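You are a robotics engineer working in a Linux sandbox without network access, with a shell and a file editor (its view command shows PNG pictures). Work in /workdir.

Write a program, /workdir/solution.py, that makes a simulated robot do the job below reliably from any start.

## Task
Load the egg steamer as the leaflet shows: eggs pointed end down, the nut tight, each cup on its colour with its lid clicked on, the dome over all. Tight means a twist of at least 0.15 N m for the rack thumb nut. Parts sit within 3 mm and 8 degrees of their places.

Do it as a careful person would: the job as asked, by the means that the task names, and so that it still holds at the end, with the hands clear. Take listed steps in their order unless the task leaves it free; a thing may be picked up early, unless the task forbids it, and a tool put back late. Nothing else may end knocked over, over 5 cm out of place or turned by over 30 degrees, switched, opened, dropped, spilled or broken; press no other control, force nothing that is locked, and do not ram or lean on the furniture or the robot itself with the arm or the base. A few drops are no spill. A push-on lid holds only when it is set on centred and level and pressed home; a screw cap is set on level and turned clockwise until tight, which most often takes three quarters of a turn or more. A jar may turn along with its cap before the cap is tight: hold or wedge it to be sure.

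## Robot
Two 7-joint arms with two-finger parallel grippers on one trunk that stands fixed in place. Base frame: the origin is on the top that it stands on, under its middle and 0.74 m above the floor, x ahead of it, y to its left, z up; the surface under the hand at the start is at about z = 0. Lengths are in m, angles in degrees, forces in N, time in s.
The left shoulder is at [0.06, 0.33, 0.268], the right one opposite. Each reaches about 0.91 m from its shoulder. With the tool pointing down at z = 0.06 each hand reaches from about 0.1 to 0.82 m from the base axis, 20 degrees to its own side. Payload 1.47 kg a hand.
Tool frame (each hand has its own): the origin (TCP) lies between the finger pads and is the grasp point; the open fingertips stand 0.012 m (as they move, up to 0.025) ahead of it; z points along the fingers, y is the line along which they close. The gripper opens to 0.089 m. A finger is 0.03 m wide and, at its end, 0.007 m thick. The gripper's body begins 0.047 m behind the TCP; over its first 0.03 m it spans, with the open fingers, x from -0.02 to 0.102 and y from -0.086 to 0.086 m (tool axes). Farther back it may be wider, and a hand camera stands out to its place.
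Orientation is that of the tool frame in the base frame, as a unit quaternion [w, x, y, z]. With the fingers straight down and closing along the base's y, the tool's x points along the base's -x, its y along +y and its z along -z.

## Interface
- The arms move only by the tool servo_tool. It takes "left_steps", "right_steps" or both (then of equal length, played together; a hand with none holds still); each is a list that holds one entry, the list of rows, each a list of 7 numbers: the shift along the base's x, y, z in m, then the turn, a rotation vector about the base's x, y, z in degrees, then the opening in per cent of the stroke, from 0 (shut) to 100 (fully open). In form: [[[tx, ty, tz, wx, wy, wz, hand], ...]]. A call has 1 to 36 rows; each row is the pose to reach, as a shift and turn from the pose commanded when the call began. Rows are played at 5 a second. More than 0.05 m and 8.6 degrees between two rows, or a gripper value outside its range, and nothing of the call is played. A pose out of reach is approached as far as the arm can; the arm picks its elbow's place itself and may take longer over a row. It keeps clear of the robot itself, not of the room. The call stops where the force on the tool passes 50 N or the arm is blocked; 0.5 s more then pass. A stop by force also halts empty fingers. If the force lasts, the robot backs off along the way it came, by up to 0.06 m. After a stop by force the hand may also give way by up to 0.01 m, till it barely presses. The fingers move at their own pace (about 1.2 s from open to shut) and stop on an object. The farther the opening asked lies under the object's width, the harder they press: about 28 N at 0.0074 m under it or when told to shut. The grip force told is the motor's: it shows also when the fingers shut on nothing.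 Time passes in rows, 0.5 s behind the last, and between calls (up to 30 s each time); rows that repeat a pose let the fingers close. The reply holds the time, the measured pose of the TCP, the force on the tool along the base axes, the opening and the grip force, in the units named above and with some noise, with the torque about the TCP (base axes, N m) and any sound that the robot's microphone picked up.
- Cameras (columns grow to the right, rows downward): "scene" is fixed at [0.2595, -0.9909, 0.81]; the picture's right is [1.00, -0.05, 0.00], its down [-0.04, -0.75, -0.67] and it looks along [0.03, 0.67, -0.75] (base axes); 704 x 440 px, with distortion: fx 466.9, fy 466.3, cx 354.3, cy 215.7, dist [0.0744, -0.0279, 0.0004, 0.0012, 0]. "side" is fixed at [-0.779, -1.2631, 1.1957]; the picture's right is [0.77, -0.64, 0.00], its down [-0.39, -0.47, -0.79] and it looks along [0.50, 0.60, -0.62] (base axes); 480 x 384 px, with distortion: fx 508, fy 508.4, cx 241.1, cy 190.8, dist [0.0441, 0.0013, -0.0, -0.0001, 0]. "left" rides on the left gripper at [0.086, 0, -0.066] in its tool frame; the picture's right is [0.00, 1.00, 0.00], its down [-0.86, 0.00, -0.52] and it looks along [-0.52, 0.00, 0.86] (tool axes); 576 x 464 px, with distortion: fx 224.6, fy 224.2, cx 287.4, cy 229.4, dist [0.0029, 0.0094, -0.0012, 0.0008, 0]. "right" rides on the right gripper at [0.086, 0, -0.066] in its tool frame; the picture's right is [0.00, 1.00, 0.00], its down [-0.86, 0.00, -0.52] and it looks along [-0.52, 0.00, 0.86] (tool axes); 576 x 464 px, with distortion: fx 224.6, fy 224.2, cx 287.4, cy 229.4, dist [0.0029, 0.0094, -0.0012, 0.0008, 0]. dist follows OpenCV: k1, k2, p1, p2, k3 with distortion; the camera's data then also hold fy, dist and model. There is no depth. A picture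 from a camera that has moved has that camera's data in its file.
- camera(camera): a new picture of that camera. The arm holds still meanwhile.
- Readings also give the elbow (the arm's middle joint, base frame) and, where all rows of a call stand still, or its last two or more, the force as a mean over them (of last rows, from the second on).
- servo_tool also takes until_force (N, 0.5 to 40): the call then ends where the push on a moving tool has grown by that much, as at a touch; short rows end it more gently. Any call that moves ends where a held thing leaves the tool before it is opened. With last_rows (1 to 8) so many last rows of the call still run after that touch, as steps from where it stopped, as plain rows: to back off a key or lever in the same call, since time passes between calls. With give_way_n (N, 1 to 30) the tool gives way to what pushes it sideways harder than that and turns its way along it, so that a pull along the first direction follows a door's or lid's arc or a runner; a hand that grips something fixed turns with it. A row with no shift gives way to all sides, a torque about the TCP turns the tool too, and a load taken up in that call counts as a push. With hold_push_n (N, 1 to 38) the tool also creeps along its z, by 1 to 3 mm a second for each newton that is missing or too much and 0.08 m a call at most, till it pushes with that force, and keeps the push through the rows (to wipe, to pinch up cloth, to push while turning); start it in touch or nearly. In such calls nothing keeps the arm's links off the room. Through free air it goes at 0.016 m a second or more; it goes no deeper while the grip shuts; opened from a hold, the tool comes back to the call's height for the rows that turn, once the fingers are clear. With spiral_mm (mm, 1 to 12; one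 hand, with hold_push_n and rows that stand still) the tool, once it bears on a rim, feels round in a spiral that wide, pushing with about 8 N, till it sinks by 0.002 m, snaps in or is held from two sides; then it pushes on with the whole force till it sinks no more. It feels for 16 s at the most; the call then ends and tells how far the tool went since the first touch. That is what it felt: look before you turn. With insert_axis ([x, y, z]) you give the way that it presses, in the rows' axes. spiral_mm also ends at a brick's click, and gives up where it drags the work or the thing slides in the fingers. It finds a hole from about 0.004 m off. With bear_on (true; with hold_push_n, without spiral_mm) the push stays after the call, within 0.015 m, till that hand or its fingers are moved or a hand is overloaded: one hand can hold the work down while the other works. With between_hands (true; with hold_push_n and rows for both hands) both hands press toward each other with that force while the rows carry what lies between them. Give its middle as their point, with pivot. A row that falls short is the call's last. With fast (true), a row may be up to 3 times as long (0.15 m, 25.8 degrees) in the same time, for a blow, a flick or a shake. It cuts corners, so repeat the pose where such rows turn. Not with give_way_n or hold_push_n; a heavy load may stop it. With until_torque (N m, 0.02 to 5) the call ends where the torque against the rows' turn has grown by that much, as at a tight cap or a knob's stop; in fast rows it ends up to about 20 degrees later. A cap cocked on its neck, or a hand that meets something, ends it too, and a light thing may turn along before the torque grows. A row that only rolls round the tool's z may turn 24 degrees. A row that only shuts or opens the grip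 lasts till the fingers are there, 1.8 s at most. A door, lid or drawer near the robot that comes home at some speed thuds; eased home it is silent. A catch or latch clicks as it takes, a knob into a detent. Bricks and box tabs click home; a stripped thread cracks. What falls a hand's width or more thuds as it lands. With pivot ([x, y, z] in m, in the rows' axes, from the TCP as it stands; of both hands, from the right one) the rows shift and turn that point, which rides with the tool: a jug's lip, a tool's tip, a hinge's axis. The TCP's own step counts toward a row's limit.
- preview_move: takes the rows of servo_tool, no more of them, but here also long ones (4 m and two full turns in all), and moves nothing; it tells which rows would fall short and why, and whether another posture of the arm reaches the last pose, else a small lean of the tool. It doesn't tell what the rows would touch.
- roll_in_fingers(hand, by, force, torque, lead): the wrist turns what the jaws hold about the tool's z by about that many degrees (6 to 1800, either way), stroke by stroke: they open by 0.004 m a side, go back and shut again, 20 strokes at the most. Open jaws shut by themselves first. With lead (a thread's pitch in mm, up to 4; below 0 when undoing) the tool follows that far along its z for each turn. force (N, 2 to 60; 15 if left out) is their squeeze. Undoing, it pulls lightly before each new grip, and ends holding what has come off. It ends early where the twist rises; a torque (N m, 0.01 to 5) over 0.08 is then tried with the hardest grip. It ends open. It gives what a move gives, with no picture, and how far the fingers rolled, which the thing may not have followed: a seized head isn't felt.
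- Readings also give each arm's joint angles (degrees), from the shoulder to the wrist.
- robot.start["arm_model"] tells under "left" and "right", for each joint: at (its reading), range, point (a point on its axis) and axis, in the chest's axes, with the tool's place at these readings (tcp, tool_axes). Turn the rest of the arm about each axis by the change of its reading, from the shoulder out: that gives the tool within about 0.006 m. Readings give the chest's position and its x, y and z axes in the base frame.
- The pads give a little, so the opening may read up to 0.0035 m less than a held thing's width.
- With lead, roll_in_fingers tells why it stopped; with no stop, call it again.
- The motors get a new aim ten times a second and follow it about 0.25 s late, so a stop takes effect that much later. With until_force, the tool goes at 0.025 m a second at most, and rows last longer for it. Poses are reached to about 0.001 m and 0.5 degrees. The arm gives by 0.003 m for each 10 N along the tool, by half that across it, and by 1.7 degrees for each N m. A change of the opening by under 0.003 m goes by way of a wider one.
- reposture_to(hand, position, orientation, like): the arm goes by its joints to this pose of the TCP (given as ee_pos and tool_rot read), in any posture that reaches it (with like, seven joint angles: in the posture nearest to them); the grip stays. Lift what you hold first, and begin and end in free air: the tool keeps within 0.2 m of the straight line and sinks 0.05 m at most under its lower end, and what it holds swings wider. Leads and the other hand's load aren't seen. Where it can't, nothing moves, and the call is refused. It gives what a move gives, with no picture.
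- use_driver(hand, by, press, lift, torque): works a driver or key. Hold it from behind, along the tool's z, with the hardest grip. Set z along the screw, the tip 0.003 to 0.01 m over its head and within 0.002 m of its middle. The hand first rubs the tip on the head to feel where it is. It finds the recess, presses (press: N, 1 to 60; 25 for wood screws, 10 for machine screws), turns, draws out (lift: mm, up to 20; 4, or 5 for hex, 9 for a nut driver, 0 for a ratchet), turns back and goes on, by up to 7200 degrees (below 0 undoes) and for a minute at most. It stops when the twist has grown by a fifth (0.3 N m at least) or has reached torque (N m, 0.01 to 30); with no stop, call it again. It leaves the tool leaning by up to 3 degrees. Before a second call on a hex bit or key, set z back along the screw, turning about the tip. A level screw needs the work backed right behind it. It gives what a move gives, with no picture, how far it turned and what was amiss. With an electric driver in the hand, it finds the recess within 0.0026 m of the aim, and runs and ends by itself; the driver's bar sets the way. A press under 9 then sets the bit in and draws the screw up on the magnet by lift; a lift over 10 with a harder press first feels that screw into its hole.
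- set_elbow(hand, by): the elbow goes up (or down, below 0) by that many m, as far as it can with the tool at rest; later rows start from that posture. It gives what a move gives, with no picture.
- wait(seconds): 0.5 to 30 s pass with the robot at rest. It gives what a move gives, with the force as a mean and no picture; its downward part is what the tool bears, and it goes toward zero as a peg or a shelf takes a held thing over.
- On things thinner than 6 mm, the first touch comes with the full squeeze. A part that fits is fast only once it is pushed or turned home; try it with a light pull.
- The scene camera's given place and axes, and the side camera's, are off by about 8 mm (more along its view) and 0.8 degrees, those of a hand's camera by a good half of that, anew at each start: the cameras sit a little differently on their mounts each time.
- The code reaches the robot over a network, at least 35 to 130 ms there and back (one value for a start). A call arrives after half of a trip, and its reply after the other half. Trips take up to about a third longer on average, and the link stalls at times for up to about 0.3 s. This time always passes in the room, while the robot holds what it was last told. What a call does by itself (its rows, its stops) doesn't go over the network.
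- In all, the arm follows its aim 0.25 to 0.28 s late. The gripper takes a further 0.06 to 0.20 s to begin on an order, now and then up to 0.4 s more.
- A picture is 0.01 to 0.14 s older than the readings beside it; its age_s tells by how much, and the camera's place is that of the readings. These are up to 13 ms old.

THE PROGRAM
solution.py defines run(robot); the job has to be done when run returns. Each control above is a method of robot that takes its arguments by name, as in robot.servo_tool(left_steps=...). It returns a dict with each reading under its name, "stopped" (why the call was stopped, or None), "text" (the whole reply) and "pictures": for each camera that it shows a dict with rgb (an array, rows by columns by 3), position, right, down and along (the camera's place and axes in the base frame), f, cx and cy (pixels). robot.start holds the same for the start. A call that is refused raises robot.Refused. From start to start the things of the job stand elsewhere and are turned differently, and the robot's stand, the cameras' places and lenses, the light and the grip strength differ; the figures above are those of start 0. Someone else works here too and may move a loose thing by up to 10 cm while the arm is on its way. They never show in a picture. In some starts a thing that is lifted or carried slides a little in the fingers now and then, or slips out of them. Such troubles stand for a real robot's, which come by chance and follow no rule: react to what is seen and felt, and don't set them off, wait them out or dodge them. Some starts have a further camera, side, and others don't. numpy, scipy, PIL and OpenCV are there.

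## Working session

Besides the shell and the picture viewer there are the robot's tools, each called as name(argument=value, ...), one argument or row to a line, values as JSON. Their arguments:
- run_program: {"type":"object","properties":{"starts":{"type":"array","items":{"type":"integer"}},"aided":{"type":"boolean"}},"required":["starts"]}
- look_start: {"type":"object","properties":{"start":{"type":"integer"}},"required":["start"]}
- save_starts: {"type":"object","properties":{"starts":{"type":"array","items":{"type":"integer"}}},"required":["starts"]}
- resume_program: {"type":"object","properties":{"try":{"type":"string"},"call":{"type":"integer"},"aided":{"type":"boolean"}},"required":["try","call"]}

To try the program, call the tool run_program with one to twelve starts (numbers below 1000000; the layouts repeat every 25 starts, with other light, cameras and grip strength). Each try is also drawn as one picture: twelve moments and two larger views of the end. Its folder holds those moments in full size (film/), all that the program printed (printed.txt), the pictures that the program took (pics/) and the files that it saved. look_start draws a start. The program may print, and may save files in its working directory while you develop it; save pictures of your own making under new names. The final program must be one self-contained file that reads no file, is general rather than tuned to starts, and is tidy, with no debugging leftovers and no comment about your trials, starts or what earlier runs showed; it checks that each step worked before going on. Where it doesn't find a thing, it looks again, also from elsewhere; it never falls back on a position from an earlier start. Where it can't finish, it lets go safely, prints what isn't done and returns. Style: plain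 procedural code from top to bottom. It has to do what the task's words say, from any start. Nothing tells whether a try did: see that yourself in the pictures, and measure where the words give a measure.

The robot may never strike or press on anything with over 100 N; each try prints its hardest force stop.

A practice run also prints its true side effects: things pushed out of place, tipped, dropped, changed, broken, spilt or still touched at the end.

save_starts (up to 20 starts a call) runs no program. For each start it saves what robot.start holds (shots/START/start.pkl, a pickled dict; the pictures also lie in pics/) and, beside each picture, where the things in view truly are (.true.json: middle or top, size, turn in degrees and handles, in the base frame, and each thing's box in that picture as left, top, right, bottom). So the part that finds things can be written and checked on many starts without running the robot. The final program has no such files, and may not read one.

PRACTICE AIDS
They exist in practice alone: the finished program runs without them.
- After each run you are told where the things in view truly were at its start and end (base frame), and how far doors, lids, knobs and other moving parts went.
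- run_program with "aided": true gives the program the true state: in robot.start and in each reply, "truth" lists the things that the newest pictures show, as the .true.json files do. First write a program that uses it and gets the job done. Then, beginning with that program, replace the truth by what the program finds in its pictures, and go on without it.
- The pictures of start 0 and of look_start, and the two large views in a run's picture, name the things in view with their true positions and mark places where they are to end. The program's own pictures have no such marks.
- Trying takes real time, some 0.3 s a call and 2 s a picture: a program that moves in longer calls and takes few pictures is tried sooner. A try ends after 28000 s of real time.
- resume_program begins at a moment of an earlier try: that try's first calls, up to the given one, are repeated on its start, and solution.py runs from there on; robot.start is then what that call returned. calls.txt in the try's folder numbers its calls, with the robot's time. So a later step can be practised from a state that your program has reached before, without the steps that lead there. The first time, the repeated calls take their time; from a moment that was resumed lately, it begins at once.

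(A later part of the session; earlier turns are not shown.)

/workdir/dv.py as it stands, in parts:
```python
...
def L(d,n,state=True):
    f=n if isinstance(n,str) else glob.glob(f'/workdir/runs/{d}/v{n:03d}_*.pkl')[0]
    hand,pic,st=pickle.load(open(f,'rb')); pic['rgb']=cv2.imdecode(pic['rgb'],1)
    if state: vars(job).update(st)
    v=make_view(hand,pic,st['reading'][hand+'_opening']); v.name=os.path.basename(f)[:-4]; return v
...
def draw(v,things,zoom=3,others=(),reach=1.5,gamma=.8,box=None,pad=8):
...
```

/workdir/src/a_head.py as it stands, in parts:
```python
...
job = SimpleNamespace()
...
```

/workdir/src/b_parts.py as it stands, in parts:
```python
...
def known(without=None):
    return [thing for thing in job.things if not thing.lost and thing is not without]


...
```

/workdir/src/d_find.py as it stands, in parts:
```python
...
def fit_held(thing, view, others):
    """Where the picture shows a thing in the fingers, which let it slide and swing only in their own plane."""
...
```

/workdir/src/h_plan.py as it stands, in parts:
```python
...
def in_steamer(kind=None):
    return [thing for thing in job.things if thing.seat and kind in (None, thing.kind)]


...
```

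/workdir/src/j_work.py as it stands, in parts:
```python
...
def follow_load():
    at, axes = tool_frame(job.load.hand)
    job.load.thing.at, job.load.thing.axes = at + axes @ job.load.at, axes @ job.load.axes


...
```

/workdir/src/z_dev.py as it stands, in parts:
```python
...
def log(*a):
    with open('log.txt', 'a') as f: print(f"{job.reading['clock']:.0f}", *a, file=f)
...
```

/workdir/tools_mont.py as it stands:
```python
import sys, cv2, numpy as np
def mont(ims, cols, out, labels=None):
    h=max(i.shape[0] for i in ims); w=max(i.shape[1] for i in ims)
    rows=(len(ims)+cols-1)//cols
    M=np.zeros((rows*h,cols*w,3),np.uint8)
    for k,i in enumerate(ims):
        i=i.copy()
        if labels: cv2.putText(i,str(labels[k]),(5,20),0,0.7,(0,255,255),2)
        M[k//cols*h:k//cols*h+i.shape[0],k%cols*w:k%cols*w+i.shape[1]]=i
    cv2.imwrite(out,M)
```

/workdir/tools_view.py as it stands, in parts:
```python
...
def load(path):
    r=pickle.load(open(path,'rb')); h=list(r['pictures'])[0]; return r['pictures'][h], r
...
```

View /tmp/a.png

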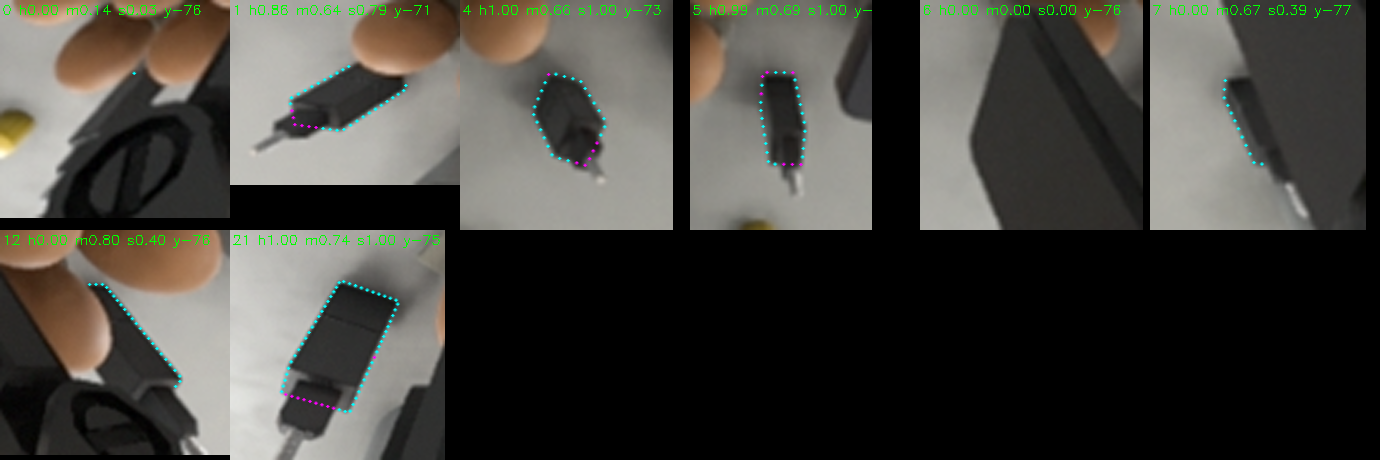

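run_program(
  starts=[1,2,3,4,5,6,7,8,9,11,12,13],
  aided=true,
)

```text
start 1: the program ran to its end; ended at 1179 s after 395 calls; force stops 0; side effects: none; picture: runs/018_start1/film.png
truly, at the start (base frame, m): egg steamer base middle [0.266, -0.212, 0.039], turned -65.0 degrees; egg rack middle [0.387, 0.045, 0.01], turned -79.0 degrees; brown egg middle [0.169, 0.109, 0.032], turned -97.0 degrees; brown egg middle [0.162, 0.051, 0.032], turned -97.0 degrees; brown egg middle [0.155, -0.006, 0.032], turned -97.0 degrees; brown egg middle [0.226, 0.102, 0.032], turned -97.0 degrees; brown egg middle [0.219, 0.044, 0.032], turned -97.0 degrees; brown egg middle [0.212, -0.013, 0.032], turned -97.0 degrees; tier post middle [0.238, 0.202, 0.041], turned -100.0 degrees; cup rack middle [0.399, 0.259, 0.01], turned -134.0 degrees; green egg bite cup middle [0.209, -0.377, 0.015], turned -101.0 degrees; orange egg bite cup middle [0.192, -0.468, 0.015], turned -70.0 degrees; green egg bite cup middle [0.339, -0.38, 0.015], turned -93.0 degrees; orange egg bite cup middle [0.318, -0.462, 0.015], turned -81.0 degrees; steamer dome middle [0.494, -0.361, 0.075], turned -97.0 degrees; rack thumb nut middle [0.14, 0.214, 0.009], turned -121.0 degrees
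truly, at the end (base frame, m): egg steamer base middle [0.266, -0.212, 0.039], turned -65.0 degrees; egg rack middle [0.266, -0.212, 0.05], turned -65.0 degrees; brown egg middle [0.235, -0.255, 0.072], turned 78.0 degrees; brown egg middle [0.245, -0.164, 0.072], turned 179.0 degrees; brown egg middle [0.211, -0.208, 0.072], turned -131.0 degrees; brown egg middle [0.318, -0.216, 0.072], turned -134.0 degrees; brown egg middle [0.296, -0.168, 0.072], turned -51.0 degrees; brown egg middle [0.289, -0.26, 0.072], turned -109.0 degrees; tier post middle [0.266, -0.212, 0.101], turned 114.0 degrees; cup rack middle [0.266, -0.212, 0.118], turned -64.0 degrees; green egg bite cup middle [0.209, -0.377, 0.015], turned -101.0 degrees; orange egg bite cup middle [0.192, -0.468, 0.015], turned -70.0 degrees; green egg bite cup middle [0.339, -0.38, 0.015], turned -93.0 degrees; orange egg bite cup middle [0.318, -0.462, 0.015], turned -81.0 degrees; steamer dome middle [0.494, -0.361, 0.075], turned -97.0 degrees; rack thumb nut middle [0.248, -0.221, 0.126], turned -55.0 degrees
egg: it slipped out of the fingers
egg: it does not go into its seat
tighten nut: the grip shut on nothing
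tighten nut: the jaws are shut, and hold nothing
tighten nut: the jaws are shut, and hold nothing
tighten nut: the jaws are shut, and hold nothing
tighten nut: the jaws are shut, and hold nothing
tighten nut: the jaws are shut, and hold nothing
Not done: tighten nut, cup, cup, cup, cup, lid, lid, lid, lid, dome

start 2: the program ran to its end; ended at 1546 s after 622 calls; force stops 0; side effects: none; picture: runs/018_start2/film.png
truly, at the start (base frame, m): egg steamer base middle [0.251, -0.248, 0.039], turned -68.0 degrees; egg rack middle [0.333, -0.002, 0.01], turned -79.0 degrees; brown egg middle [0.111, 0.06, 0.032], turned -88.0 degrees; brown egg middle [0.112, 0.002, 0.032], turned -88.0 degrees; brown egg middle [0.114, -0.056, 0.032], turned -88.0 degrees; brown egg middle [0.169, 0.062, 0.032], turned -88.0 degrees; brown egg middle [0.17, 0.004, 0.032], turned -88.0 degrees; brown egg middle [0.172, -0.054, 0.032], turned -88.0 degrees; tier post middle [0.152, 0.138, 0.041], turned -68.0 degrees; cup rack middle [0.343, 0.2, 0.01], turned -91.0 degrees; green egg bite cup middle [0.072, -0.421, 0.015], turned -109.0 degrees; orange egg bite cup middle [0.151, -0.518, 0.015], turned -116.0 degrees; green egg bite cup middle [0.206, -0.433, 0.015], turned -103.0 degrees; orange egg bite cup middle [0.238, -0.515, 0.015], turned -89.0 degrees; steamer dome middle [0.395, -0.513, 0.075], turned -109.0 degrees; rack thumb nut middle [0.043, 0.124, 0.009], turned -110.0 degrees
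truly, at the end (base frame, m): egg steamer base middle [0.251, -0.248, 0.039], turned -68.0 degrees; egg rack middle [0.252, -0.248, 0.05], turned -67.0 degrees; brown egg middle [0.283, -0.205, 0.072], turned -94.0 degrees; brown egg middle [0.274, -0.297, 0.072], turned -117.0 degrees; brown egg middle [0.22, -0.291, 0.072], turned -142.0 degrees; brown egg middle [0.305, -0.253, 0.072], turned -136.0 degrees; brown egg middle [0.231, -0.2, 0.072], turned -111.0 degrees; brown egg middle [0.198, -0.242, 0.072], turned -70.0 degrees; tier post middle [0.251, -0.248, 0.101], turned -68.0 degrees; cup rack middle [0.252, -0.248, 0.118], turned 111.0 degrees; green egg bite cup middle [0.207, -0.227, 0.127], turned 93.0 degrees; orange egg bite cup middle [0.271, -0.204, 0.127], turned 17.0 degrees; green egg bite cup middle [0.295, -0.267, 0.127], turned -32.0 degrees; orange egg bite cup middle [0.232, -0.292, 0.127], turned 54.0 degrees; steamer dome middle [0.395, -0.513, 0.075], turned -109.0 degrees; rack thumb nut middle [0.251, -0.248, 0.137], turned -133.0 degrees
egg rack: the fingers met something on their way down
egg: it is not where it was seen last
cup: it is not seen on its seat
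cup: it is not seen on its seat
cup: it is not seen on its seat
cup: it is not seen on its seat
lid: it does not click on
lid: it does not go into its seat
lid: it is not where it was seen last
lid: no hand can both take it and set it in
lid: no hand can both take it and set it in
lid: no hand can both take it and set it in
lid: no hand can both take it and set it in
lid: no hand can both take it and set it in
lid: no hand can both take it and set it in
Not done: lid, dome

start 3: the program ran to its end; ended at 429 s after 183 calls; force stops 0; side effects: none; picture: runs/018_start3/film.png
truly, at the start (base frame, m): egg steamer base middle [0.228, -0.247, 0.039], turned -90.0 degrees; egg rack middle [0.345, -0.026, 0.01], turned -84.0 degrees; brown egg middle [0.133, 0.063, 0.032], turned -94.0 degrees; brown egg middle [0.129, 0.005, 0.032], turned -94.0 degrees; brown egg middle [0.125, -0.052, 0.032], turned -94.0 degrees; brown egg middle [0.191, 0.059, 0.032], turned -94.0 degrees; brown egg middle [0.187, 0.001, 0.032], turned -94.0 degrees; brown egg middle [0.183, -0.057, 0.032], turned -94.0 degrees; tier post middle [0.066, 0.096, 0.041], turned -76.0 degrees; cup rack middle [0.342, 0.214, 0.01], turned -81.0 degrees; green egg bite cup middle [0.17, -0.424, 0.015], turned -102.0 degrees; orange egg bite cup middle [0.063, -0.427, 0.015], turned -120.0 degrees; green egg bite cup middle [0.25, -0.405, 0.015], turned -100.0 degrees; orange egg bite cup middle [0.162, -0.517, 0.015], turned -113.0 degrees; steamer dome middle [0.391, -0.478, 0.075], turned -79.0 degrees; rack thumb nut middle [0.044, 0.207, 0.009], turned -90.0 degrees
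truly, at the end (base frame, m): egg steamer base middle [0.228, -0.247, 0.039], turned -90.0 degrees; egg rack middle [0.228, -0.247, 0.05], turned -91.0 degrees; brown egg middle [0.274, -0.273, 0.072], turned -167.0 degrees; brown egg middle [0.129, 0.006, 0.032], turned -94.0 degrees; brown egg middle [0.182, -0.22, 0.072], turned -94.0 degrees; brown egg middle [0.274, -0.22, 0.072], turned -123.0 degrees; brown egg middle [0.23, -0.194, 0.072], turned -130.0 degrees; brown egg middle [0.228, -0.299, 0.072], turned -101.0 degrees; tier post middle [0.066, 0.096, 0.041], turned -76.0 degrees; cup rack middle [0.342, 0.214, 0.01], turned -81.0 degrees; green egg bite cup middle [0.17, -0.424, 0.015], turned -102.0 degrees; orange egg bite cup middle [0.063, -0.427, 0.015], turned -120.0 degrees; green egg bite cup middle [0.25, -0.405, 0.015], turned -100.0 degrees; orange egg bite cup middle [0.162, -0.517, 0.015], turned -113.0 degrees; steamer dome middle [0.391, -0.478, 0.075], turned -79.0 degrees; rack thumb nut middle [0.044, 0.207, 0.009], turned -90.0 degrees
egg: no hand can both take it and set it in
egg: no hand can both take it and set it in
egg: no hand can both take it and set it in
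egg: no hand can both take it and set it in
egg: no hand can both take it and set it in
egg: no hand can both take it and set it in
Not done: egg, post, cup rack, nut, tighten nut, cup, cup, cup, cup, lid, lid, lid, lid, dome

start 4: the program ran to its end; ended at 2346 s after 891 calls; force stops 0; side effects: none; picture: runs/018_start4/film.png
truly, at the start (base frame, m): egg steamer base middle [0.284, -0.257, 0.039], turned -95.0 degrees; egg rack middle [0.378, -0.041, 0.01], turned -84.0 degrees; brown egg middle [0.128, 0.012, 0.032], turned -69.0 degrees; brown egg middle [0.149, -0.042, 0.032], turned -69.0 degrees; brown egg middle [0.17, -0.097, 0.032], turned -69.0 degrees; brown egg middle [0.183, 0.033, 0.032], turned -69.0 degrees; brown egg middle [0.203, -0.022, 0.032], turned -69.0 degrees; brown egg middle [0.224, -0.076, 0.032], turned -69.0 degrees; tier post middle [0.214, 0.114, 0.041], turned -50.0 degrees; cup rack middle [0.403, 0.164, 0.01], turned -96.0 degrees; green egg bite cup middle [0.22, -0.409, 0.015], turned -102.0 degrees; orange egg bite cup middle [0.183, -0.511, 0.015], turned -107.0 degrees; green egg bite cup middle [0.312, -0.405, 0.015], turned -75.0 degrees; orange egg bite cup middle [0.311, -0.486, 0.015], turned -121.0 degrees; steamer dome middle [0.512, -0.387, 0.075], turned -72.0 degrees; rack thumb nut middle [0.165, 0.169, 0.009], turned -78.0 degrees
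truly, at the end (base frame, m): egg steamer base middle [0.284, -0.257, 0.039], turned -95.0 degrees; egg rack middle [0.285, -0.257, 0.05], turned -96.0 degrees; brown egg middle [0.333, -0.235, 0.072], turned -90.0 degrees; brown egg middle [0.242, -0.226, 0.072], turned -118.0 degrees; brown egg middle [0.236, -0.278, 0.072], turned 164.0 degrees; brown egg middle [0.327, -0.288, 0.072], turned -135.0 degrees; brown egg middle [0.291, -0.204, 0.072], turned -136.0 degrees; brown egg middle [0.279, -0.309, 0.072], turned -34.0 degrees; tier post middle [0.284, -0.257, 0.101], turned -95.0 degrees; cup rack middle [0.284, -0.257, 0.118], turned -96.0 degrees; green egg bite cup middle [0.253, -0.218, 0.127], turned 19.0 degrees; orange egg bite cup middle [0.247, -0.288, 0.127], turned -19.0 degrees; green egg bite cup middle [0.315, -0.295, 0.127], turned -76.0 degrees; orange egg bite cup middle [0.321, -0.226, 0.127], turned -91.0 degrees; steamer dome middle [0.284, -0.259, 0.121], turned -37.0 degrees; rack thumb nut middle [0.284, -0.257, 0.137], turned -98.0 degrees
egg: the arm fell short of its aim
egg: the arm fell short of its aim
egg: the arm fell short of its aim
egg: the arm fell short of its aim
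egg: the arm fell short of its aim
cup: it is not seen on its seat
cup: it is not seen on its seat
cup: it does not go into its seat
cup: it is not where it was seen last
cup: the arm fell short of its aim
lid: it is not seen on its seat
dome: it does not go into its seat
dome: it does not go into its seat
dome: it does not go into its seat
The steamer is loaded.

start 5: the program ran to its end; ended at 1677 s after 649 calls; force stops 0; side effects: none; picture: runs/018_start5/film.png
truly, at the start (base frame, m): egg steamer base middle [0.264, -0.26, 0.039], turned -67.0 degrees; egg rack middle [0.392, -0.031, 0.01], turned -79.0 degrees; brown egg middle [0.106, 0.03, 0.032], turned -72.0 degrees; brown egg middle [0.124, -0.025, 0.032], turned -72.0 degrees; brown egg middle [0.141, -0.08, 0.032], turned -72.0 degrees; brown egg middle [0.161, 0.048, 0.032], turned -72.0 degrees; brown egg middle [0.179, -0.007, 0.032], turned -72.0 degrees; brown egg middle [0.197, -0.063, 0.032], turned -72.0 degrees; tier post middle [0.224, 0.115, 0.041], turned -51.0 degrees; cup rack middle [0.385, 0.226, 0.01], turned -95.0 degrees; green egg bite cup middle [0.18, -0.426, 0.015], turned -81.0 degrees; orange egg bite cup middle [0.226, -0.514, 0.015], turned -83.0 degrees; green egg bite cup middle [0.325, -0.436, 0.015], turned -72.0 degrees; orange egg bite cup middle [0.257, -0.421, 0.015], turned -86.0 degrees; steamer dome middle [0.549, -0.394, 0.075], turned -113.0 degrees; rack thumb nut middle [0.142, 0.219, 0.009], turned -59.0 degrees
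truly, at the end (base frame, m): egg steamer base middle [0.264, -0.26, 0.039], turned -67.0 degrees; egg rack middle [0.265, -0.26, 0.05], turned -67.0 degrees; brown egg middle [0.295, -0.217, 0.072], turned -58.0 degrees; brown egg middle [0.212, -0.253, 0.072], turned -13.0 degrees; brown egg middle [0.232, -0.302, 0.072], turned -139.0 degrees; brown egg middle [0.317, -0.266, 0.072], turned -133.0 degrees; brown egg middle [0.287, -0.308, 0.072], turned -109.0 degrees; brown egg middle [0.244, -0.211, 0.072], turned -109.0 degrees; tier post middle [0.267, -0.26, 0.102], turned -67.0 degrees; cup rack middle [0.268, -0.259, 0.118], turned 113.0 degrees; green egg bite cup middle [0.18, -0.426, 0.015], turned -81.0 degrees; orange egg bite cup middle [0.226, -0.514, 0.015], turned -83.0 degrees; green egg bite cup middle [0.315, -0.277, 0.126], turned -39.0 degrees; orange egg bite cup middle [0.289, -0.214, 0.125], turned -35.0 degrees; steamer dome middle [0.549, -0.394, 0.075], turned -113.0 degrees; rack thumb nut middle [0.269, -0.259, 0.137], turned 3.0 degrees
egg rack: the fingers met something on their way down
cup rack: it does not go into its seat
cup rack: it does not go into its seat
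cup rack: the fingers did not close on it
cup rack: it is not where it was seen last
cup rack: the steamer is not where it was seen last
cup: it is not seen on its seat
cup: the steamer is not where it was seen last
cup: not found: egg rack, base, cup rack, cup, egg, egg, egg, egg, egg, egg, post, nut
cup: not found: egg rack, base, cup rack, cup, egg, egg, egg, egg, egg, egg, post, nut
Not done: cup, cup, cup, lid, lid, lid, lid, dome

start 6: the program ran to its end; ended at 1120 s after 442 calls; force stops 0; side effects: none; picture: runs/018_start6/film.png
truly, at the start (base frame, m): egg steamer base middle [0.323, -0.268, 0.039], turned -91.0 degrees; egg rack middle [0.402, -0.056, 0.01], turned -72.0 degrees; brown egg middle [0.1, -0.023, 0.032], turned -92.0 degrees; brown egg middle [0.098, -0.081, 0.032], turned -92.0 degrees; brown egg middle [0.096, -0.139, 0.032], turned -92.0 degrees; brown egg middle [0.158, -0.026, 0.032], turned -92.0 degrees; brown egg middle [0.156, -0.084, 0.032], turned -92.0 degrees; brown egg middle [0.154, -0.141, 0.032], turned -92.0 degrees; tier post middle [0.127, 0.082, 0.041], turned -53.0 degrees; cup rack middle [0.357, 0.171, 0.01], turned -142.0 degrees; green egg bite cup middle [0.164, -0.341, 0.015], turned -83.0 degrees; orange egg bite cup middle [0.198, -0.437, 0.015], turned -81.0 degrees; green egg bite cup middle [0.314, -0.411, 0.015], turned -87.0 degrees; orange egg bite cup middle [0.246, -0.516, 0.015], turned -69.0 degrees; steamer dome middle [0.449, -0.475, 0.075], turned -87.0 degrees; rack thumb nut middle [0.161, 0.201, 0.009], turned -104.0 degrees
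truly, at the end (base frame, m): egg steamer base middle [0.323, -0.268, 0.039], turned -91.0 degrees; egg rack middle [0.323, -0.268, 0.05], turned -92.0 degrees; brown egg middle [0.325, -0.215, 0.072], turned -115.0 degrees; brown egg middle [0.37, -0.243, 0.072], turned -136.0 degrees; brown egg middle [0.277, -0.294, 0.072], turned 130.0 degrees; brown egg middle [0.322, -0.321, 0.072], turned -135.0 degrees; brown egg middle [0.37, -0.295, 0.072], turned -135.0 degrees; brown egg middle [0.28, -0.24, 0.072], turned -136.0 degrees; tier post middle [0.323, -0.268, 0.101], turned -92.0 degrees; cup rack middle [0.323, -0.268, 0.118], turned -91.0 degrees; green egg bite cup middle [0.164, -0.341, 0.015], turned -83.0 degrees; orange egg bite cup middle [0.288, -0.301, 0.127], turned -39.0 degrees; green egg bite cup middle [0.357, -0.305, 0.128], turned -20.0 degrees; orange egg bite cup middle [0.359, -0.234, 0.127], turned -23.0 degrees; steamer dome middle [0.449, -0.475, 0.075], turned -87.0 degrees; rack thumb nut middle [0.323, -0.268, 0.137], turned -73.0 degrees
nut: the arm fell short of its aim
letting go: the arm fell short of its aim
nut: the arm fell short of its aim
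letting go: the arm fell short of its aim
nut: the arm fell short of its aim
letting go: the arm fell short of its aim
nut: the arm fell short of its aim
cup: it is not seen on its seat
cup: it is not seen on its seat
cup: it is not seen on its seat
cup: the arm fell short of its aim
cup: the arm fell short of its aim
cup: the arm fell short of its aim
letting go: the arm fell short of its aim
cup: the arm fell short of its aim
cup: the arm fell short of its aim
letting go: the arm fell short of its aim
cup: the arm fell short of its aim
letting go: the arm fell short of its aim
Not done: cup, lid, lid, lid, lid, dome

start 7: the program ran to its end; ended at 692 s after 280 calls; force stops 0; side effects: none; picture: runs/018_start7/film.png
truly, at the start (base frame, m): egg steamer base middle [0.257, -0.263, 0.039], turned -104.0 degrees; egg rack middle [0.365, 0.01, 0.01], turned -70.0 degrees; brown egg middle [0.155, 0.056, 0.032], turned -93.0 degrees; brown egg middle [0.151, -0.002, 0.032], turned -93.0 degrees; brown egg middle [0.148, -0.06, 0.032], turned -93.0 degrees; brown egg middle [0.212, 0.053, 0.032], turned -93.0 degrees; brown egg middle [0.209, -0.005, 0.032], turned -93.0 degrees; brown egg middle [0.206, -0.063, 0.032], turned -93.0 degrees; tier post middle [0.161, 0.161, 0.041], turned -43.0 degrees; cup rack middle [0.304, 0.213, 0.01], turned -132.0 degrees; green egg bite cup middle [0.108, -0.429, 0.015], turned -104.0 degrees; orange egg bite cup middle [0.139, -0.51, 0.015], turned -87.0 degrees; green egg bite cup middle [0.243, -0.422, 0.015], turned -79.0 degrees; orange egg bite cup middle [0.205, -0.518, 0.015], turned -81.0 degrees; steamer dome middle [0.385, -0.492, 0.075], turned -96.0 degrees; rack thumb nut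 middle [0.055, 0.094, 0.009], turned -56.0 degrees
truly, at the end (base frame, m): egg steamer base middle [0.257, -0.263, 0.039], turned -104.0 degrees; egg rack middle [0.257, -0.263, 0.05], turned -104.0 degrees; brown egg middle [0.271, -0.213, 0.072], turned 129.0 degrees; brown egg middle [0.22, -0.226, 0.072], turned -165.0 degrees; brown egg middle [0.149, -0.062, 0.032], turned -90.0 degrees; brown egg middle [0.308, -0.249, 0.072], turned -135.0 degrees; brown egg middle [0.295, -0.3, 0.072], turned -93.0 degrees; brown egg middle [0.244, -0.314, 0.072], turned -135.0 degrees; tier post middle [0.161, 0.161, 0.041], turned -43.0 degrees; cup rack middle [0.304, 0.213, 0.01], turned -132.0 degrees; green egg bite cup middle [0.108, -0.429, 0.015], turned -104.0 degrees; orange egg bite cup middle [0.139, -0.51, 0.015], turned -87.0 degrees; green egg bite cup middle [0.243, -0.422, 0.015], turned -79.0 degrees; orange egg bite cup middle [0.205, -0.518, 0.015], turned -81.0 degrees; steamer dome middle [0.385, -0.492, 0.075], turned -96.0 degrees; rack thumb nut middle [0.055, 0.094, 0.009], turned -56.0 degrees
egg: the arm fell short of its aim
egg: the arm fell short of its aim
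egg: the arm fell short of its aim
egg: the arm fell short of its aim
egg: the arm fell short of its aim
egg: the arm fell short of its aim
Not done: egg, post, cup rack, nut, tighten nut, cup, cup, cup, cup, lid, lid, lid, lid, dome

start 8: the program ran to its end; ended at 1605 s after 649 calls; force stops 0; side effects: none; picture: runs/018_start8/film.png
truly, at the start (base frame, m): egg steamer base middle [0.236, -0.256, 0.039], turned -104.0 degrees; egg rack middle [0.288, -0.023, 0.01], turned -79.0 degrees; brown egg middle [0.095, 0.076, 0.032], turned -92.0 degrees; brown egg middle [0.093, 0.018, 0.032], turned -92.0 degrees; brown egg middle [0.091, -0.04, 0.032], turned -92.0 degrees; brown egg middle [0.153, 0.074, 0.032], turned -92.0 degrees; brown egg middle [0.151, 0.016, 0.032], turned -92.0 degrees; brown egg middle [0.149, -0.042, 0.032], turned -92.0 degrees; tier post middle [0.115, 0.159, 0.041], turned -53.0 degrees; cup rack middle [0.354, 0.224, 0.01], turned -125.0 degrees; green egg bite cup middle [0.083, -0.421, 0.015], turned -63.0 degrees; orange egg bite cup middle [0.121, -0.498, 0.015], turned -114.0 degrees; green egg bite cup middle [0.196, -0.416, 0.015], turned -79.0 degrees; orange egg bite cup middle [0.23, -0.483, 0.015], turned -88.0 degrees; steamer dome middle [0.373, -0.526, 0.075], turned -88.0 degrees; rack thumb nut middle [0.093, 0.206, 0.009], turned -105.0 degrees
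truly, at the end (base frame, m): egg steamer base middle [0.236, -0.256, 0.039], turned -104.0 degrees; egg rack middle [0.236, -0.256, 0.05], turned -108.0 degrees; brown egg middle [0.184, -0.269, 0.072], turned 15.0 degrees; brown egg middle [0.201, -0.216, 0.072], turned -99.0 degrees; brown egg middle [0.22, -0.306, 0.072], turned -89.0 degrees; brown egg middle [0.288, -0.242, 0.072], turned -139.0 degrees; brown egg middle [0.273, -0.295, 0.072], turned -139.0 degrees; tier post middle [0.237, -0.256, 0.101], turned 74.0 degrees; cup rack middle [0.238, -0.256, 0.118], turned -108.0 degrees; green egg bite cup middle [0.083, -0.421, 0.015], turned -63.0 degrees; orange egg bite cup middle [0.288, -0.234, 0.13], turned -38.0 degrees; green egg bite cup middle [0.196, -0.416, 0.015], turned -79.0 degrees; orange egg bite cup middle [0.23, -0.483, 0.015], turned -88.0 degrees; steamer dome middle [0.373, -0.526, 0.075], turned -88.0 degrees; rack thumb nut middle [0.238, -0.257, 0.137], turned -30.0 degrees; cup lid middle [0.118, -0.584, 0.006], turned -94.0 degrees
egg: stopped in row 8 (right hand): the held thing left the tool; the commanded pose is now the measured one
putting back: it slipped out of the fingers
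egg: it does not go into its seat
egg: it does not go into its seat
egg: it does not go into its seat
cup rack: it slipped out of the fingers
cup: it is not seen on its seat
cup: not found: cup
cup: not found: cup
Not done: cup, cup, cup, cup, lid, lid, lid, lid, dome

start 9: the program ran to its end; ended at 1250 s after 489 calls; force stops 0; side effects: none; picture: runs/018_start9/film.png
truly, at the start (base frame, m): egg steamer base middle [0.236, -0.263, 0.039], turned -108.0 degrees; egg rack middle [0.365, 0.01, 0.01], turned -70.0 degrees; brown egg middle [0.122, 0.033, 0.032], turned -70.0 degrees; brown egg middle [0.141, -0.022, 0.032], turned -70.0 degrees; brown egg middle [0.161, -0.076, 0.032], turned -70.0 degrees; brown egg middle [0.176, 0.053, 0.032], turned -70.0 degrees; brown egg middle [0.196, -0.002, 0.032], turned -70.0 degrees; brown egg middle [0.215, -0.057, 0.032], turned -70.0 degrees; tier post middle [0.04, 0.119, 0.041], turned -88.0 degrees; cup rack middle [0.306, 0.188, 0.01], turned -94.0 degrees; green egg bite cup middle [0.121, -0.429, 0.015], turned -70.0 degrees; orange egg bite cup middle [0.046, -0.487, 0.015], turned -111.0 degrees; green egg bite cup middle [0.198, -0.441, 0.015], turned -63.0 degrees; orange egg bite cup middle [0.233, -0.512, 0.015], turned -91.0 degrees; steamer dome middle [0.376, -0.54, 0.075], turned -83.0 degrees; rack thumb nut middle [0.16, 0.215, 0.009], turned -84.0 degrees
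truly, at the end (base frame, m): egg steamer base middle [0.236, -0.263, 0.039], turned -108.0 degrees; egg rack middle [0.237, -0.262, 0.05], turned -108.0 degrees; brown egg middle [0.253, -0.213, 0.072], turned -154.0 degrees; brown egg middle [0.185, -0.273, 0.072], turned 20.0 degrees; brown egg middle [0.22, -0.313, 0.072], turned -124.0 degrees; brown egg middle [0.289, -0.251, 0.072], turned -136.0 degrees; brown egg middle [0.271, -0.301, 0.072], turned -100.0 degrees; brown egg middle [0.2, -0.222, 0.072], turned -16.0 degrees; tier post middle [0.237, -0.263, 0.101], turned -108.0 degrees; cup rack middle [0.237, -0.263, 0.118], turned -108.0 degrees; green egg bite cup middle [0.215, -0.218, 0.127], turned 64.0 degrees; orange egg bite cup middle [0.192, -0.285, 0.127], turned -14.0 degrees; green egg bite cup middle [0.258, -0.307, 0.127], turned 85.0 degrees; orange egg bite cup middle [0.279, -0.241, 0.127], turned 43.0 degrees; steamer dome middle [0.376, -0.54, 0.075], turned -83.0 degrees; rack thumb nut middle [0.237, -0.263, 0.137], turned -41.0 degrees
post: the arm fell short of its aim
post: the arm fell short of its aim
cup: the arm fell short of its aim
lid: it does not click on
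lid: no hand can both take it and set it in
lid: no hand can both take it and set it in
lid: no hand can both take it and set it in
lid: no hand can both take it and set it in
lid: no hand can both take it and set it in
lid: no hand can both take it and set it in
Not done: lid, dome

start 11: the program ran to its end; ended at 1954 s after 677 calls; force stops 0; side effects: none; picture: runs/018_start11/film.png
truly, at the start (base frame, m): egg steamer base middle [0.361, -0.17, 0.039], turned -71.0 degrees; egg rack middle [0.432, 0.083, 0.01], turned -91.0 degrees; brown egg middle [0.116, 0.119, 0.032], turned -78.0 degrees; brown egg middle [0.128, 0.063, 0.032], turned -78.0 degrees; brown egg middle [0.14, 0.006, 0.032], turned -78.0 degrees; brown egg middle [0.173, 0.131, 0.032], turned -78.0 degrees; brown egg middle [0.185, 0.075, 0.032], turned -78.0 degrees; brown egg middle [0.197, 0.018, 0.032], turned -78.0 degrees; tier post middle [0.141, 0.216, 0.041], turned -45.0 degrees; cup rack middle [0.44, 0.318, 0.01], turned -90.0 degrees; green egg bite cup middle [0.199, -0.304, 0.015], turned -95.0 degrees; orange egg bite cup middle [0.231, -0.396, 0.015], turned -102.0 degrees; green egg bite cup middle [0.284, -0.33, 0.015], turned -90.0 degrees; orange egg bite cup middle [0.338, -0.408, 0.015], turned -113.0 degrees; steamer dome middle [0.521, -0.394, 0.075], turned -75.0 degrees; rack thumb nut middle [0.174, 0.281, 0.009], turned -128.0 degrees
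truly, at the end (base frame, m): egg steamer base middle [0.361, -0.17, 0.039], turned -72.0 degrees; egg rack middle [0.362, -0.171, 0.05], turned -72.0 degrees; brown egg middle [0.327, -0.211, 0.072], turned 84.0 degrees; brown egg middle [0.344, -0.12, 0.072], turned 174.0 degrees; brown egg middle [0.414, -0.181, 0.072], turned -139.0 degrees; brown egg middle [0.311, -0.159, 0.072], turned -109.0 degrees; brown egg middle [0.397, -0.13, 0.072], turned -66.0 degrees; brown egg middle [0.379, -0.221, 0.072], turned -139.0 degrees; tier post middle [0.361, -0.17, 0.101], turned -73.0 degrees; cup rack middle [0.361, -0.17, 0.118], turned -72.0 degrees; green egg bite cup middle [0.318, -0.147, 0.127], turned 2.0 degrees; orange egg bite cup middle [0.339, -0.213, 0.127], turned -54.0 degrees; green egg bite cup middle [0.404, -0.192, 0.127], turned -59.0 degrees; orange egg bite cup middle [0.385, -0.127, 0.127], turned -51.0 degrees; steamer dome middle [0.363, -0.169, 0.121], turned -53.0 degrees; rack thumb nut middle [0.361, -0.17, 0.137], turned -91.0 degrees
cup: it is not seen on its seat
dome: it does not go into its seat
dome: it does not go into its seat
dome: it does not go into its seat
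dome: it does not go into its seat
The steamer is loaded.

start 12: the program ran to its end; ended at 1568 s after 607 calls; force stops 0; side effects: none; picture: runs/018_start12/film.png
truly, at the start (base frame, m): egg steamer base middle [0.301, -0.259, 0.039], turned -101.0 degrees; egg rack middle [0.379, -0.029, 0.01], turned -87.0 degrees; brown egg middle [0.168, 0.047, 0.032], turned -112.0 degrees; brown egg middle [0.146, -0.007, 0.032], turned -112.0 degrees; brown egg middle [0.124, -0.06, 0.032], turned -112.0 degrees; brown egg middle [0.221, 0.026, 0.032], turned -112.0 degrees; brown egg middle [0.2, -0.028, 0.032], turned -112.0 degrees; brown egg middle [0.178, -0.082, 0.032], turned -112.0 degrees; tier post middle [0.187, 0.156, 0.041], turned -90.0 degrees; cup rack middle [0.397, 0.192, 0.01], turned -120.0 degrees; green egg bite cup middle [0.203, -0.423, 0.015], turned -93.0 degrees; orange egg bite cup middle [0.111, -0.421, 0.015], turned -61.0 degrees; green egg bite cup middle [0.312, -0.439, 0.015], turned -73.0 degrees; orange egg bite cup middle [0.182, -0.503, 0.015], turned -111.0 degrees; steamer dome middle [0.445, -0.502, 0.075], turned -88.0 degrees; rack thumb nut middle [0.242, 0.229, 0.009], turned -85.0 degrees
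truly, at the end (base frame, m): egg steamer base middle [0.301, -0.259, 0.039], turned -101.0 degrees; egg rack middle [0.301, -0.259, 0.05], turned -98.0 degrees; brown egg middle [0.343, -0.291, 0.072], turned 138.0 degrees; brown egg middle [0.35, -0.237, 0.072], turned -177.0 degrees; brown egg middle [0.26, -0.226, 0.072], turned 135.0 degrees; brown egg middle [0.293, -0.309, 0.072], turned -105.0 degrees; brown egg middle [0.308, -0.206, 0.072], turned -39.0 degrees; brown egg middle [0.252, -0.279, 0.072], turned 147.0 degrees; tier post middle [0.301, -0.258, 0.101], turned -101.0 degrees; cup rack middle [0.301, -0.258, 0.118], turned -101.0 degrees; green egg bite cup middle [0.328, -0.298, 0.127], turned 25.0 degrees; orange egg bite cup middle [0.261, -0.285, 0.127], turned 67.0 degrees; green egg bite cup middle [0.274, -0.219, 0.127], turned 150.0 degrees; orange egg bite cup middle [0.342, -0.231, 0.127], turned -55.0 degrees; steamer dome middle [0.445, -0.502, 0.075], turned -88.0 degrees; rack thumb nut middle [0.301, -0.258, 0.137], turned -107.0 degrees
egg: it slipped out of the fingers
cup: it is not seen on its seat
cup: it is not seen on its seat
cup: the steamer is not where it was seen last
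lid: it does not click on
lid: it is not seen on its seat
lid: it is not seen on its seat
lid: the arm fell short of its aim
lid: no hand can both take it and set it in
lid: no hand can both take it and set it in
lid: no hand can both take it and set it in
lid: no hand can both take it and set it in
lid: no hand can both take it and set it in
Not done: lid, lid, dome

start 13: the program ran to its end; ended at 1503 s after 599 calls; force stops 0; side effects: none; picture: runs/018_start13/film.png
truly, at the start (base frame, m): egg steamer base middle [0.311, -0.285, 0.039], turned -84.0 degrees; egg rack middle [0.348, -0.059, 0.01], turned -63.0 degrees; brown egg middle [0.128, 0.011, 0.032], turned -100.0 degrees; brown egg middle [0.119, -0.047, 0.032], turned -100.0 degrees; brown egg middle [0.109, -0.104, 0.032], turned -100.0 degrees; brown egg middle [0.185, 0.001, 0.032], turned -100.0 degrees; brown egg middle [0.176, -0.056, 0.032], turned -100.0 degrees; brown egg middle [0.166, -0.113, 0.032], turned -100.0 degrees; tier post middle [0.091, 0.136, 0.041], turned -64.0 degrees; cup rack middle [0.356, 0.16, 0.01], turned -94.0 degrees; green egg bite cup middle [0.143, -0.409, 0.015], turned -74.0 degrees; orange egg bite cup middle [0.11, -0.507, 0.015], turned -102.0 degrees; green egg bite cup middle [0.235, -0.432, 0.015], turned -77.0 degrees; orange egg bite cup middle [0.233, -0.507, 0.015], turned -107.0 degrees; steamer dome middle [0.439, -0.52, 0.075], turned -87.0 degrees; rack thumb nut middle [0.19, 0.202, 0.009], turned -109.0 degrees
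truly, at the end (base frame, m): egg steamer base middle [0.311, -0.285, 0.039], turned -84.0 degrees; egg rack middle [0.311, -0.285, 0.05], turned -82.0 degrees; brown egg middle [0.36, -0.306, 0.072], turned -165.0 degrees; brown egg middle [0.27, -0.318, 0.072], turned 177.0 degrees; brown egg middle [0.304, -0.233, 0.072], turned -171.0 degrees; brown egg middle [0.318, -0.337, 0.072], turned -135.0 degrees; brown egg middle [0.263, -0.266, 0.072], turned -118.0 degrees; brown egg middle [0.354, -0.252, 0.072], turned -75.0 degrees; tier post middle [0.312, -0.286, 0.101], turned -85.0 degrees; cup rack middle [0.311, -0.286, 0.118], turned -85.0 degrees; green egg bite cup middle [0.273, -0.253, 0.127], turned 70.0 degrees; orange egg bite cup middle [0.344, -0.248, 0.127], turned -15.0 degrees; green egg bite cup middle [0.349, -0.317, 0.127], turned -122.0 degrees; orange egg bite cup middle [0.283, -0.323, 0.13], turned 51.0 degrees; steamer dome middle [0.439, -0.52, 0.075], turned -87.0 degrees; rack thumb nut middle [0.312, -0.286, 0.137], turned -139.0 degrees
cup: it is not where it was seen last
cup: it is not seen on its seat
cup: the arm fell short of its aim
lid: it is not seen on its seat
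lid: it is not where it was seen last
lid: not found: lid
lid: not found: lid
Not done: lid, lid, lid, dome
```

```bash
cd /workdir && cat > ctx.sh <<'E'
#!/bin/bash
# ctx.sh run pattern before after max
grep -v '  elbow' runs/$1/log.txt | grep -m ${5:-1} -B${3:-6} -A${4:-2} -- "$2" | cut -c1-${W:-210}
E
chmod +x ctx.sh; for s in 4 6 7 9 12 13; do echo == $s; grep -B3 'fell short' runs/018_start$s/log.txt | grep -v -E 'look|sight|track|held' | cut -c1-330 | head -9; done; grep -h reposture runs/018_*/log.txt | cut -c1-200 | head -5;  grep -c reposture runs/018_*/log.txt | tr '\n' ' '
```

```text
== 4
455    fingers 0.0366 0.0416 9.5
464    servo_tool left [0.2102, -0.2026, 0.1668] [0.6, -0.2, -0.9]  ['left hand out of reach, approached as far as the arm can: row 11 (row 11: the arm would meet the other arm; short by 0.023 m and 4']
464 !! play Trouble the arm fell short of its aim
--
496    fingers 0.0366 0.0408 8.2
507    servo_tool left [0.1936, -0.144, 0.1955] [0.8, 0.1, 0.8]  ['left hand out of reach, approached as far as the arm can: row 12 (row 12: the arm would meet the other arm; short by 0.009 m and 4']
507 !! play Trouble the arm fell short of its aim
--
542    fingers 0.0366 0.0417 10.9
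== 6
552    seated cup rack [0.3, -0.1, 0.0] terr[0.4, 0.0, 0.0] tilt0 yaw0.0
552 PLAN nut right lean 0 w 0.0256 take 0 leave 0 cost 0.9 [161.2, 201.4, 0.0] call 245
559    servo_tool right [0.1583, 0.1796, 0.1131] [-0.1, -0.4, 0.0]  ['right hand out of reach, approached as far as the arm can: row 3 (row 3: the arm would meet the other arm; short by 0.012 m and 0.']
559 !! play Trouble the arm fell short of its aim
560    servo_tool right [0.1581, 0.1793, 0.1168] [0.4, -0.3, -0.3]  ['right hand out of reach, approached as far as the arm can: row 3 (row 3: the arm would meet the other arm; short by 0.006 m and 0.']
560 !! play Trouble the arm fell short of its aim
560 PLAN nut right lean 5 w 0.0256 take 306 leave 0 cost 0.9 [161.2, 201.4, 0.0] call 248
562    servo_tool right [0.1606, 0.1844, 0.1131] [-0.2, 0.2, -0.3]  ['right hand out of reach, approached as far as the arm can: row 5 (row 5: the arm would meet the other arm; short by 0.002 m and 4.']
562 !! play Trouble the arm fell short of its aim
== 7
444    fingers 0.0366 0.0416 10.6
451    elbow left ([-0.0449, 0.3548, 0.5445], [33.9, -28.0, 44.0, 147.1, 17.7, 57.7, -68.3]) [0.0225, 0.3751, 0.5599] [63.4, -20.9, 15.9, 147.7, 2.0, 55.4, -55.2]
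454    servo_tool left [0.1725, -0.1466, 0.1664] [-1.7, 0.4, -0.4]  ['left hand out of reach, approached as far as the arm can: row 10 (row 10: the arm would meet the other arm; short by 0.02 m and 4.']
454 !! play Trouble the arm fell short of its aim
--
486    fingers 0.0366 0.0419 12.6
498    servo_tool left [0.1788, -0.168, 0.1932] [-0.9, -0.2, -1.1]  ['left hand out of reach, approached as far as the arm can: row 15 (row 15: the arm would meet the other arm; short by 0.01 m and 4.']
498 !! play Trouble the arm fell short of its aim
--
== 9
452    seated egg [0.1, 1.0, 0.0] terr[-0.2, 0.2, -0.7] tilt0
452 PLAN post right lean 10 w 0.019 take 0 leave 180 cost 0.8 [39.6, 118.6, 0.0] call 197
459    servo_tool right [0.0389, 0.1061, 0.1375] [0.2, -0.1, -0.1]  ['right hand out of reach, approached as far as the arm can: row 3 (row 3: the arm would meet the other arm; short by 0.013 m and 0.']
459 !! play Trouble the arm fell short of its aim
461 PLAN post right lean 15 w 0.019 take 0 leave 180 cost 0.9 [39.6, 118.6, 0.0] call 200
462    servo_tool right [0.0406, 0.1093, 0.1588] [-0.5, 0.2, -0.1]  ['right hand out of reach, approached as far as the arm can: row 1 (row 1: the arm would meet the other arm; short by 0.008 m and 1.']
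462 !! play Trouble the arm fell short of its aim
--
820    elbow right ([-0.0617, -0.3004, 0.5405], [-28.4, -32.2, -35.4, 125.1, -18.1, 82.8, 18.3]) [-0.0039, -0.2698, 0.552] [-53.2, -26.4, -17.2, 125.8, -7.7, 79.8, 7.9]
== 12
1556    fit lid m0.36 s1.00 [270.5, -214.6, 135.8] 
1556    seated lid [-0.3, 2.2, 0.0] 
1558    servo_tool left [0.2374, -0.2128, 0.2697] [0.2, 0.3, -0.7]  ['left hand out of reach, approached as far as the arm can: row 3 (row 3: the arm would meet the other arm; short by 0.002 m and 5.0']
1558 !! play Trouble the arm fell short of its aim
== 13
1014    servo_tool left [0.2555, -0.1928, 0.2523] [0.3, 0.8, 0.0]  ['left hand out of reach, approached as far as the arm can: row 7 (row 7: the arm would meet the other arm; short by 0.017 m and 4.0']
1014 !! play Trouble the arm fell short of its aim
214    reposture_to right [0.1512, -0.6685, 0.3202] [0.5, -0.4, 0.3]  []
860    reposture_to right [0.1495, -0.6689, 0.3196] [-0.1, -1.2, 1.0]  []
996    reposture_to right [0.1502, -0.6689, 0.32] [0.0, 0.1, -0.1]  []
runs/018_start1/log.txt:1 runs/018_start11/log.txt:0 runs/018_start12/log.txt:0 runs/018_start13/log.txt:0 runs/018_start2/log.txt:0 runs/018_start3/log.txt:0 runs/018_start4/log.txt:1 runs/018_start5/log.txt:0 runs/018_start6/log.txt:0 runs/018_start7/log.txt:0 runs/018_start8/log.txt:1 runs/018_start9/log.txt:0 
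```

```bash
cd /workdir && for s in 2 6; do echo == $s; grep -v '  elbow' runs/018_start$s/log.txt | awk '/PLAN cup (left|right)/,0' | awk '/PLAN lid/{exit}1' | grep -E 'PLAN|held|insert|fit|seated|!!|fingers 0.04|set_down|track' | cut -c1-150 | head -44; done
```

```text
== 2
806 PLAN cup right lean 15 w 0.0455 take 276 leave 30 cost 0.2 [151.3, -517.5, 0.0] call 283
824    fingers 0.041 0.045 8.2
840 look 66 set_down right call 298
840    held cup m0.69 d [-5.3, -3.0, -7.0] tilt0.6 terr[-6.2, -3.6, -6.7] tilt0
840    track 11 m0.82 s0.65 [0.3, -0.1, 0.0] y0.1 terr[-0.3, 0.4, 0.0] tilt0 yaw-0.2
847    insert cup True [0.6, -0.4, -2.6] 
851 look 67 check_seated right call 304
856    fit cup m0.41 s0.65 [276.5, -201.5, 111.8] terr[-2.5, -1.5, 2.8] tilt9
856 !! check_seated Trouble it is not seen on its seat
859 PLAN cup right lean 0 w 0.0455 take 18 leave 24 cost 0.0 [276.5, -201.5, 111.8] call 307
875    fingers 0.041 0.0457 10.2
880 look 71 set_down right call 319
880    held cup m0.44 d [0.9, 0.4, 0.6] tilt0.5 terr[-0.6, -1.0, 3.9] tilt10
880    track 11 m0.64 s0.57 [-0.2, -0.3, 0.0] y0.8 terr[-0.6, 0.1, 0.0] tilt0 yaw0.6
888    insert cup True [0.8, 1.3, 0.3] 
892 look 72 check_seated right call 326
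898    fit cup m0.81 s0.69 [276.6, -201.0, 113.0] terr[-0.4, -0.0, 3.0] tilt4
898 !! check_seated Trouble it is not seen on its seat
900 PLAN cup right lean -5 w 0.0455 take 72 leave 84 cost 0.0 [276.6, -201.0, 113.0] call 329
911    fingers 0.041 0.0458 11.6
920 look 76 set_down right call 340
920    held cup m0.65 d [0.1, 0.6, -0.0] tilt0.6 terr[-0.1, 0.0, 2.7] tilt5
920    track 11 m0.63 s0.46 [-0.4, -0.8, 0.0] y1.4 terr[-1.0, -0.6, 0.0] tilt0 yaw2.0
927    insert cup True [0.3, 0.4, 1.3] 
931 look 77 check_seated right call 346
950    fit cup m0.81 s0.71 [273.7, -202.1, 111.2] terr[-1.3, -0.1, 3.2] tilt4
950 !! check_seated Trouble it is not seen on its seat
952 PLAN cup right lean 5 w 0.0455 take 24 leave 30 cost 0.3 [273.7, -202.1, 111.2] call 352
979    fingers 0.041 0.0453 10.0
983 look 81 set_down right call 366
983    held cup m0.84 d [0.7, 0.3, 0.3] tilt0.2 terr[1.4, 1.0, 2.4] tilt1
983    track 11 m0.71 s0.56 [0.2, 0.8, 0.0] y-0.8 terr[-0.8, 0.1, 0.0] tilt0 yaw1.2
991    insert cup True [-0.5, -0.1, 1.2] 
996 look 82 check_seated right call 373
1001    fit cup m0.82 s0.69 [273.3, -202.3, 111.2] terr[-0.7, -0.3, 3.2] tilt4
1001    seated cup [1.4, 0.8, 0.0] terr[-0.7, -0.3, 4.3] tilt4
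1001 PLAN cup right lean 20 w 0.0455 take 246 leave 30 cost 0.3 [238.4, -514.6, 0.0] call 375
1025    fingers 0.041 0.0459 11.2
1042 look 86 set_down right call 391
1042    held cup m0.60 d [0.9, 0.4, 0.0] tilt0.5 terr[-1.2, -0.6, 0.0] tilt0
1042    track 12 m0.26 s1.00 [0.4, -0.5, 0.0] y-0.5 terr[-0.5, -0.4, 0.0] tilt0 yaw0.7
1050    insert cup True [-0.0, -0.4, -0.4] 
1055 look 87 check_seated right call 399
1055    seated cup [0.9, 0.3, 0.0] terr[0.2, 0.7, 0.3] tilt0
== 6
788 PLAN cup right lean 10 w 0.0455 take 318 leave 6 cost 0.1 [245.8, -515.4, 0.0] call 278
803    fingers 0.041 0.0453 11.8
817 look 61 set_down right call 291
817    held cup m0.72 d [-5.4, -0.6, -6.9] tilt0.4 terr[-6.0, -1.0, -7.1] tilt0
817    track 11 m0.72 s0.63 [-0.1, 0.2, 0.0] y-0.3 terr[0.4, 0.6, 0.0] tilt0 yaw1.3
825    insert cup True [-0.6, -1.4, -3.5] 
829 look 62 check_seated right call 299
834    fit cup m0.58 s0.66 [362.9, -235.6, 112.6] terr[-1.1, -0.6, 2.6] tilt6
834 !! check_seated Trouble it is not seen on its seat
837 PLAN cup right lean 0 w 0.0455 take 0 leave 0 cost 0.0 [362.9, -235.6, 112.6] call 302
850    fingers 0.041 0.0454 9.8
854 look 66 set_down right call 311
854    held cup m0.67 d [0.5, 0.1, -0.3] tilt0.5 terr[-0.0, 0.1, 2.3] tilt6
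854    track 11 m0.58 s0.58 [-0.3, -0.0, 0.0] y0.5 terr[0.1, 0.5, 0.0] tilt0 yaw1.9
861    insert cup True [0.5, 0.4, 0.3] 
865 look 67 check_seated right call 317
870    fit cup m0.78 s0.68 [361.9, -235.8, 112.9] terr[-0.1, -0.8, 1.9] tilt1
870    seated cup [2.6, -0.4, 0.0] terr[-0.1, -0.8, 1.3] tilt1
870 PLAN cup right lean 20 w 0.0455 take 324 leave 6 cost 0.3 [198.2, -436.6, 0.0] call 319
888    fingers 0.041 0.0456 11.6
900 look 71 set_down right call 332
900    held cup m0.73 d [1.3, 0.1, 0.4] tilt0.7 terr[0.8, 0.5, 0.4] tilt0
900    track 12 m0.43 s1.00 [1.3, 0.3, 0.0] y0.6 terr[1.4, 0.8, 0.0] tilt0 yaw2.5
909    insert cup True [0.8, -0.0, 0.3] 
913 look 72 check_seated right call 340
913    seated cup [-0.0, -0.4, 0.0] terr[-0.6, 0.1, 0.3] tilt0
913 PLAN cup right lean 30 w 0.0455 take 222 leave 276 cost 1.1 [314.5, -410.6, 0.0] call 340
931    fingers 0.041 0.045 10.9
944 look 75 set_down right call 353
944    held cup m0.46 d [0.2, -0.9, -3.1] tilt0.6 terr[0.2, 0.5, -3.1] tilt0
944    track 13 m0.70 s0.65 [-0.8, -1.1, 0.0] y1.0 terr[0.6, -0.3, 0.0] tilt0 yaw3.5
950    insert cup True [1.3, -0.5, -3.5] 
954 look 76 check_seated right call 358
959    fit cup m0.65 s0.62 [358.2, -305.9, 108.8] terr[0.2, -1.9, -3.2] tilt0
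959 !! check_seated Trouble it is not seen on its seat
962 PLAN cup right lean 0 w 0.0455 take 90 leave 276 cost 0.0 [358.2, -305.9, 108.8] call 361
976    fingers 0.041 0.0448 9.4
992 look 80 set_down right call 376
992    held cup m0.84 d [0.3, -0.2, 4.7] tilt0.5 terr[0.1, -1.6, 2.2] tilt1
992    track 13 m0.64 s0.64 [-0.2, 1.5, 0.0] y-0.4 terr[0.5, 1.1, 0.0] tilt0 yaw3.0
999    insert cup True [0.5, -0.4, 1.2] 
1004 look 81 check_seated right call 382
1009    fit cup m0.65 s0.65 [356.9, -304.4, 109.2] terr[-0.1, -2.4, -2.8] tilt0
1009 !! check_seated Trouble it is not seen on its seat
```

```bash
cd /workdir && python3 - <<'E'
from dv import *
ims=[]
for d,n in (('018_start2',66),('018_start6',61),('018_start6',75),('018_start2',86)):
    v=L(d,n); follow_load(); t=job.load.thing
    g,m=fit_held(t,v,known(t))
    a=draw(v,[t],others=known(t),box=340,pad=25); b=draw(v,[g],others=known(t),box=340,pad=25)
    cv2.putText(a,f"{d[4:]} {n} prior",(2,14),0,.5,(0,255,0),1); cv2.putText(b,f"fit m{m:.2f}",(2,14),0,.5,(0,255,0),1); ims+=[a,b]
mont(ims,4,'/tmp/a.png')
v=L('018_start2',86); follow_load()
a=draw(v,in_steamer(),others=[t for t in known() if not t.seat],box=700)
v=L('018_start6',75); follow_load()
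b=draw(v,in_steamer(),others=[t for t in known() if not t.seat],box=700)
mont([a,b],2,'/tmp/b.png')
E
```

```text
(no output)
```

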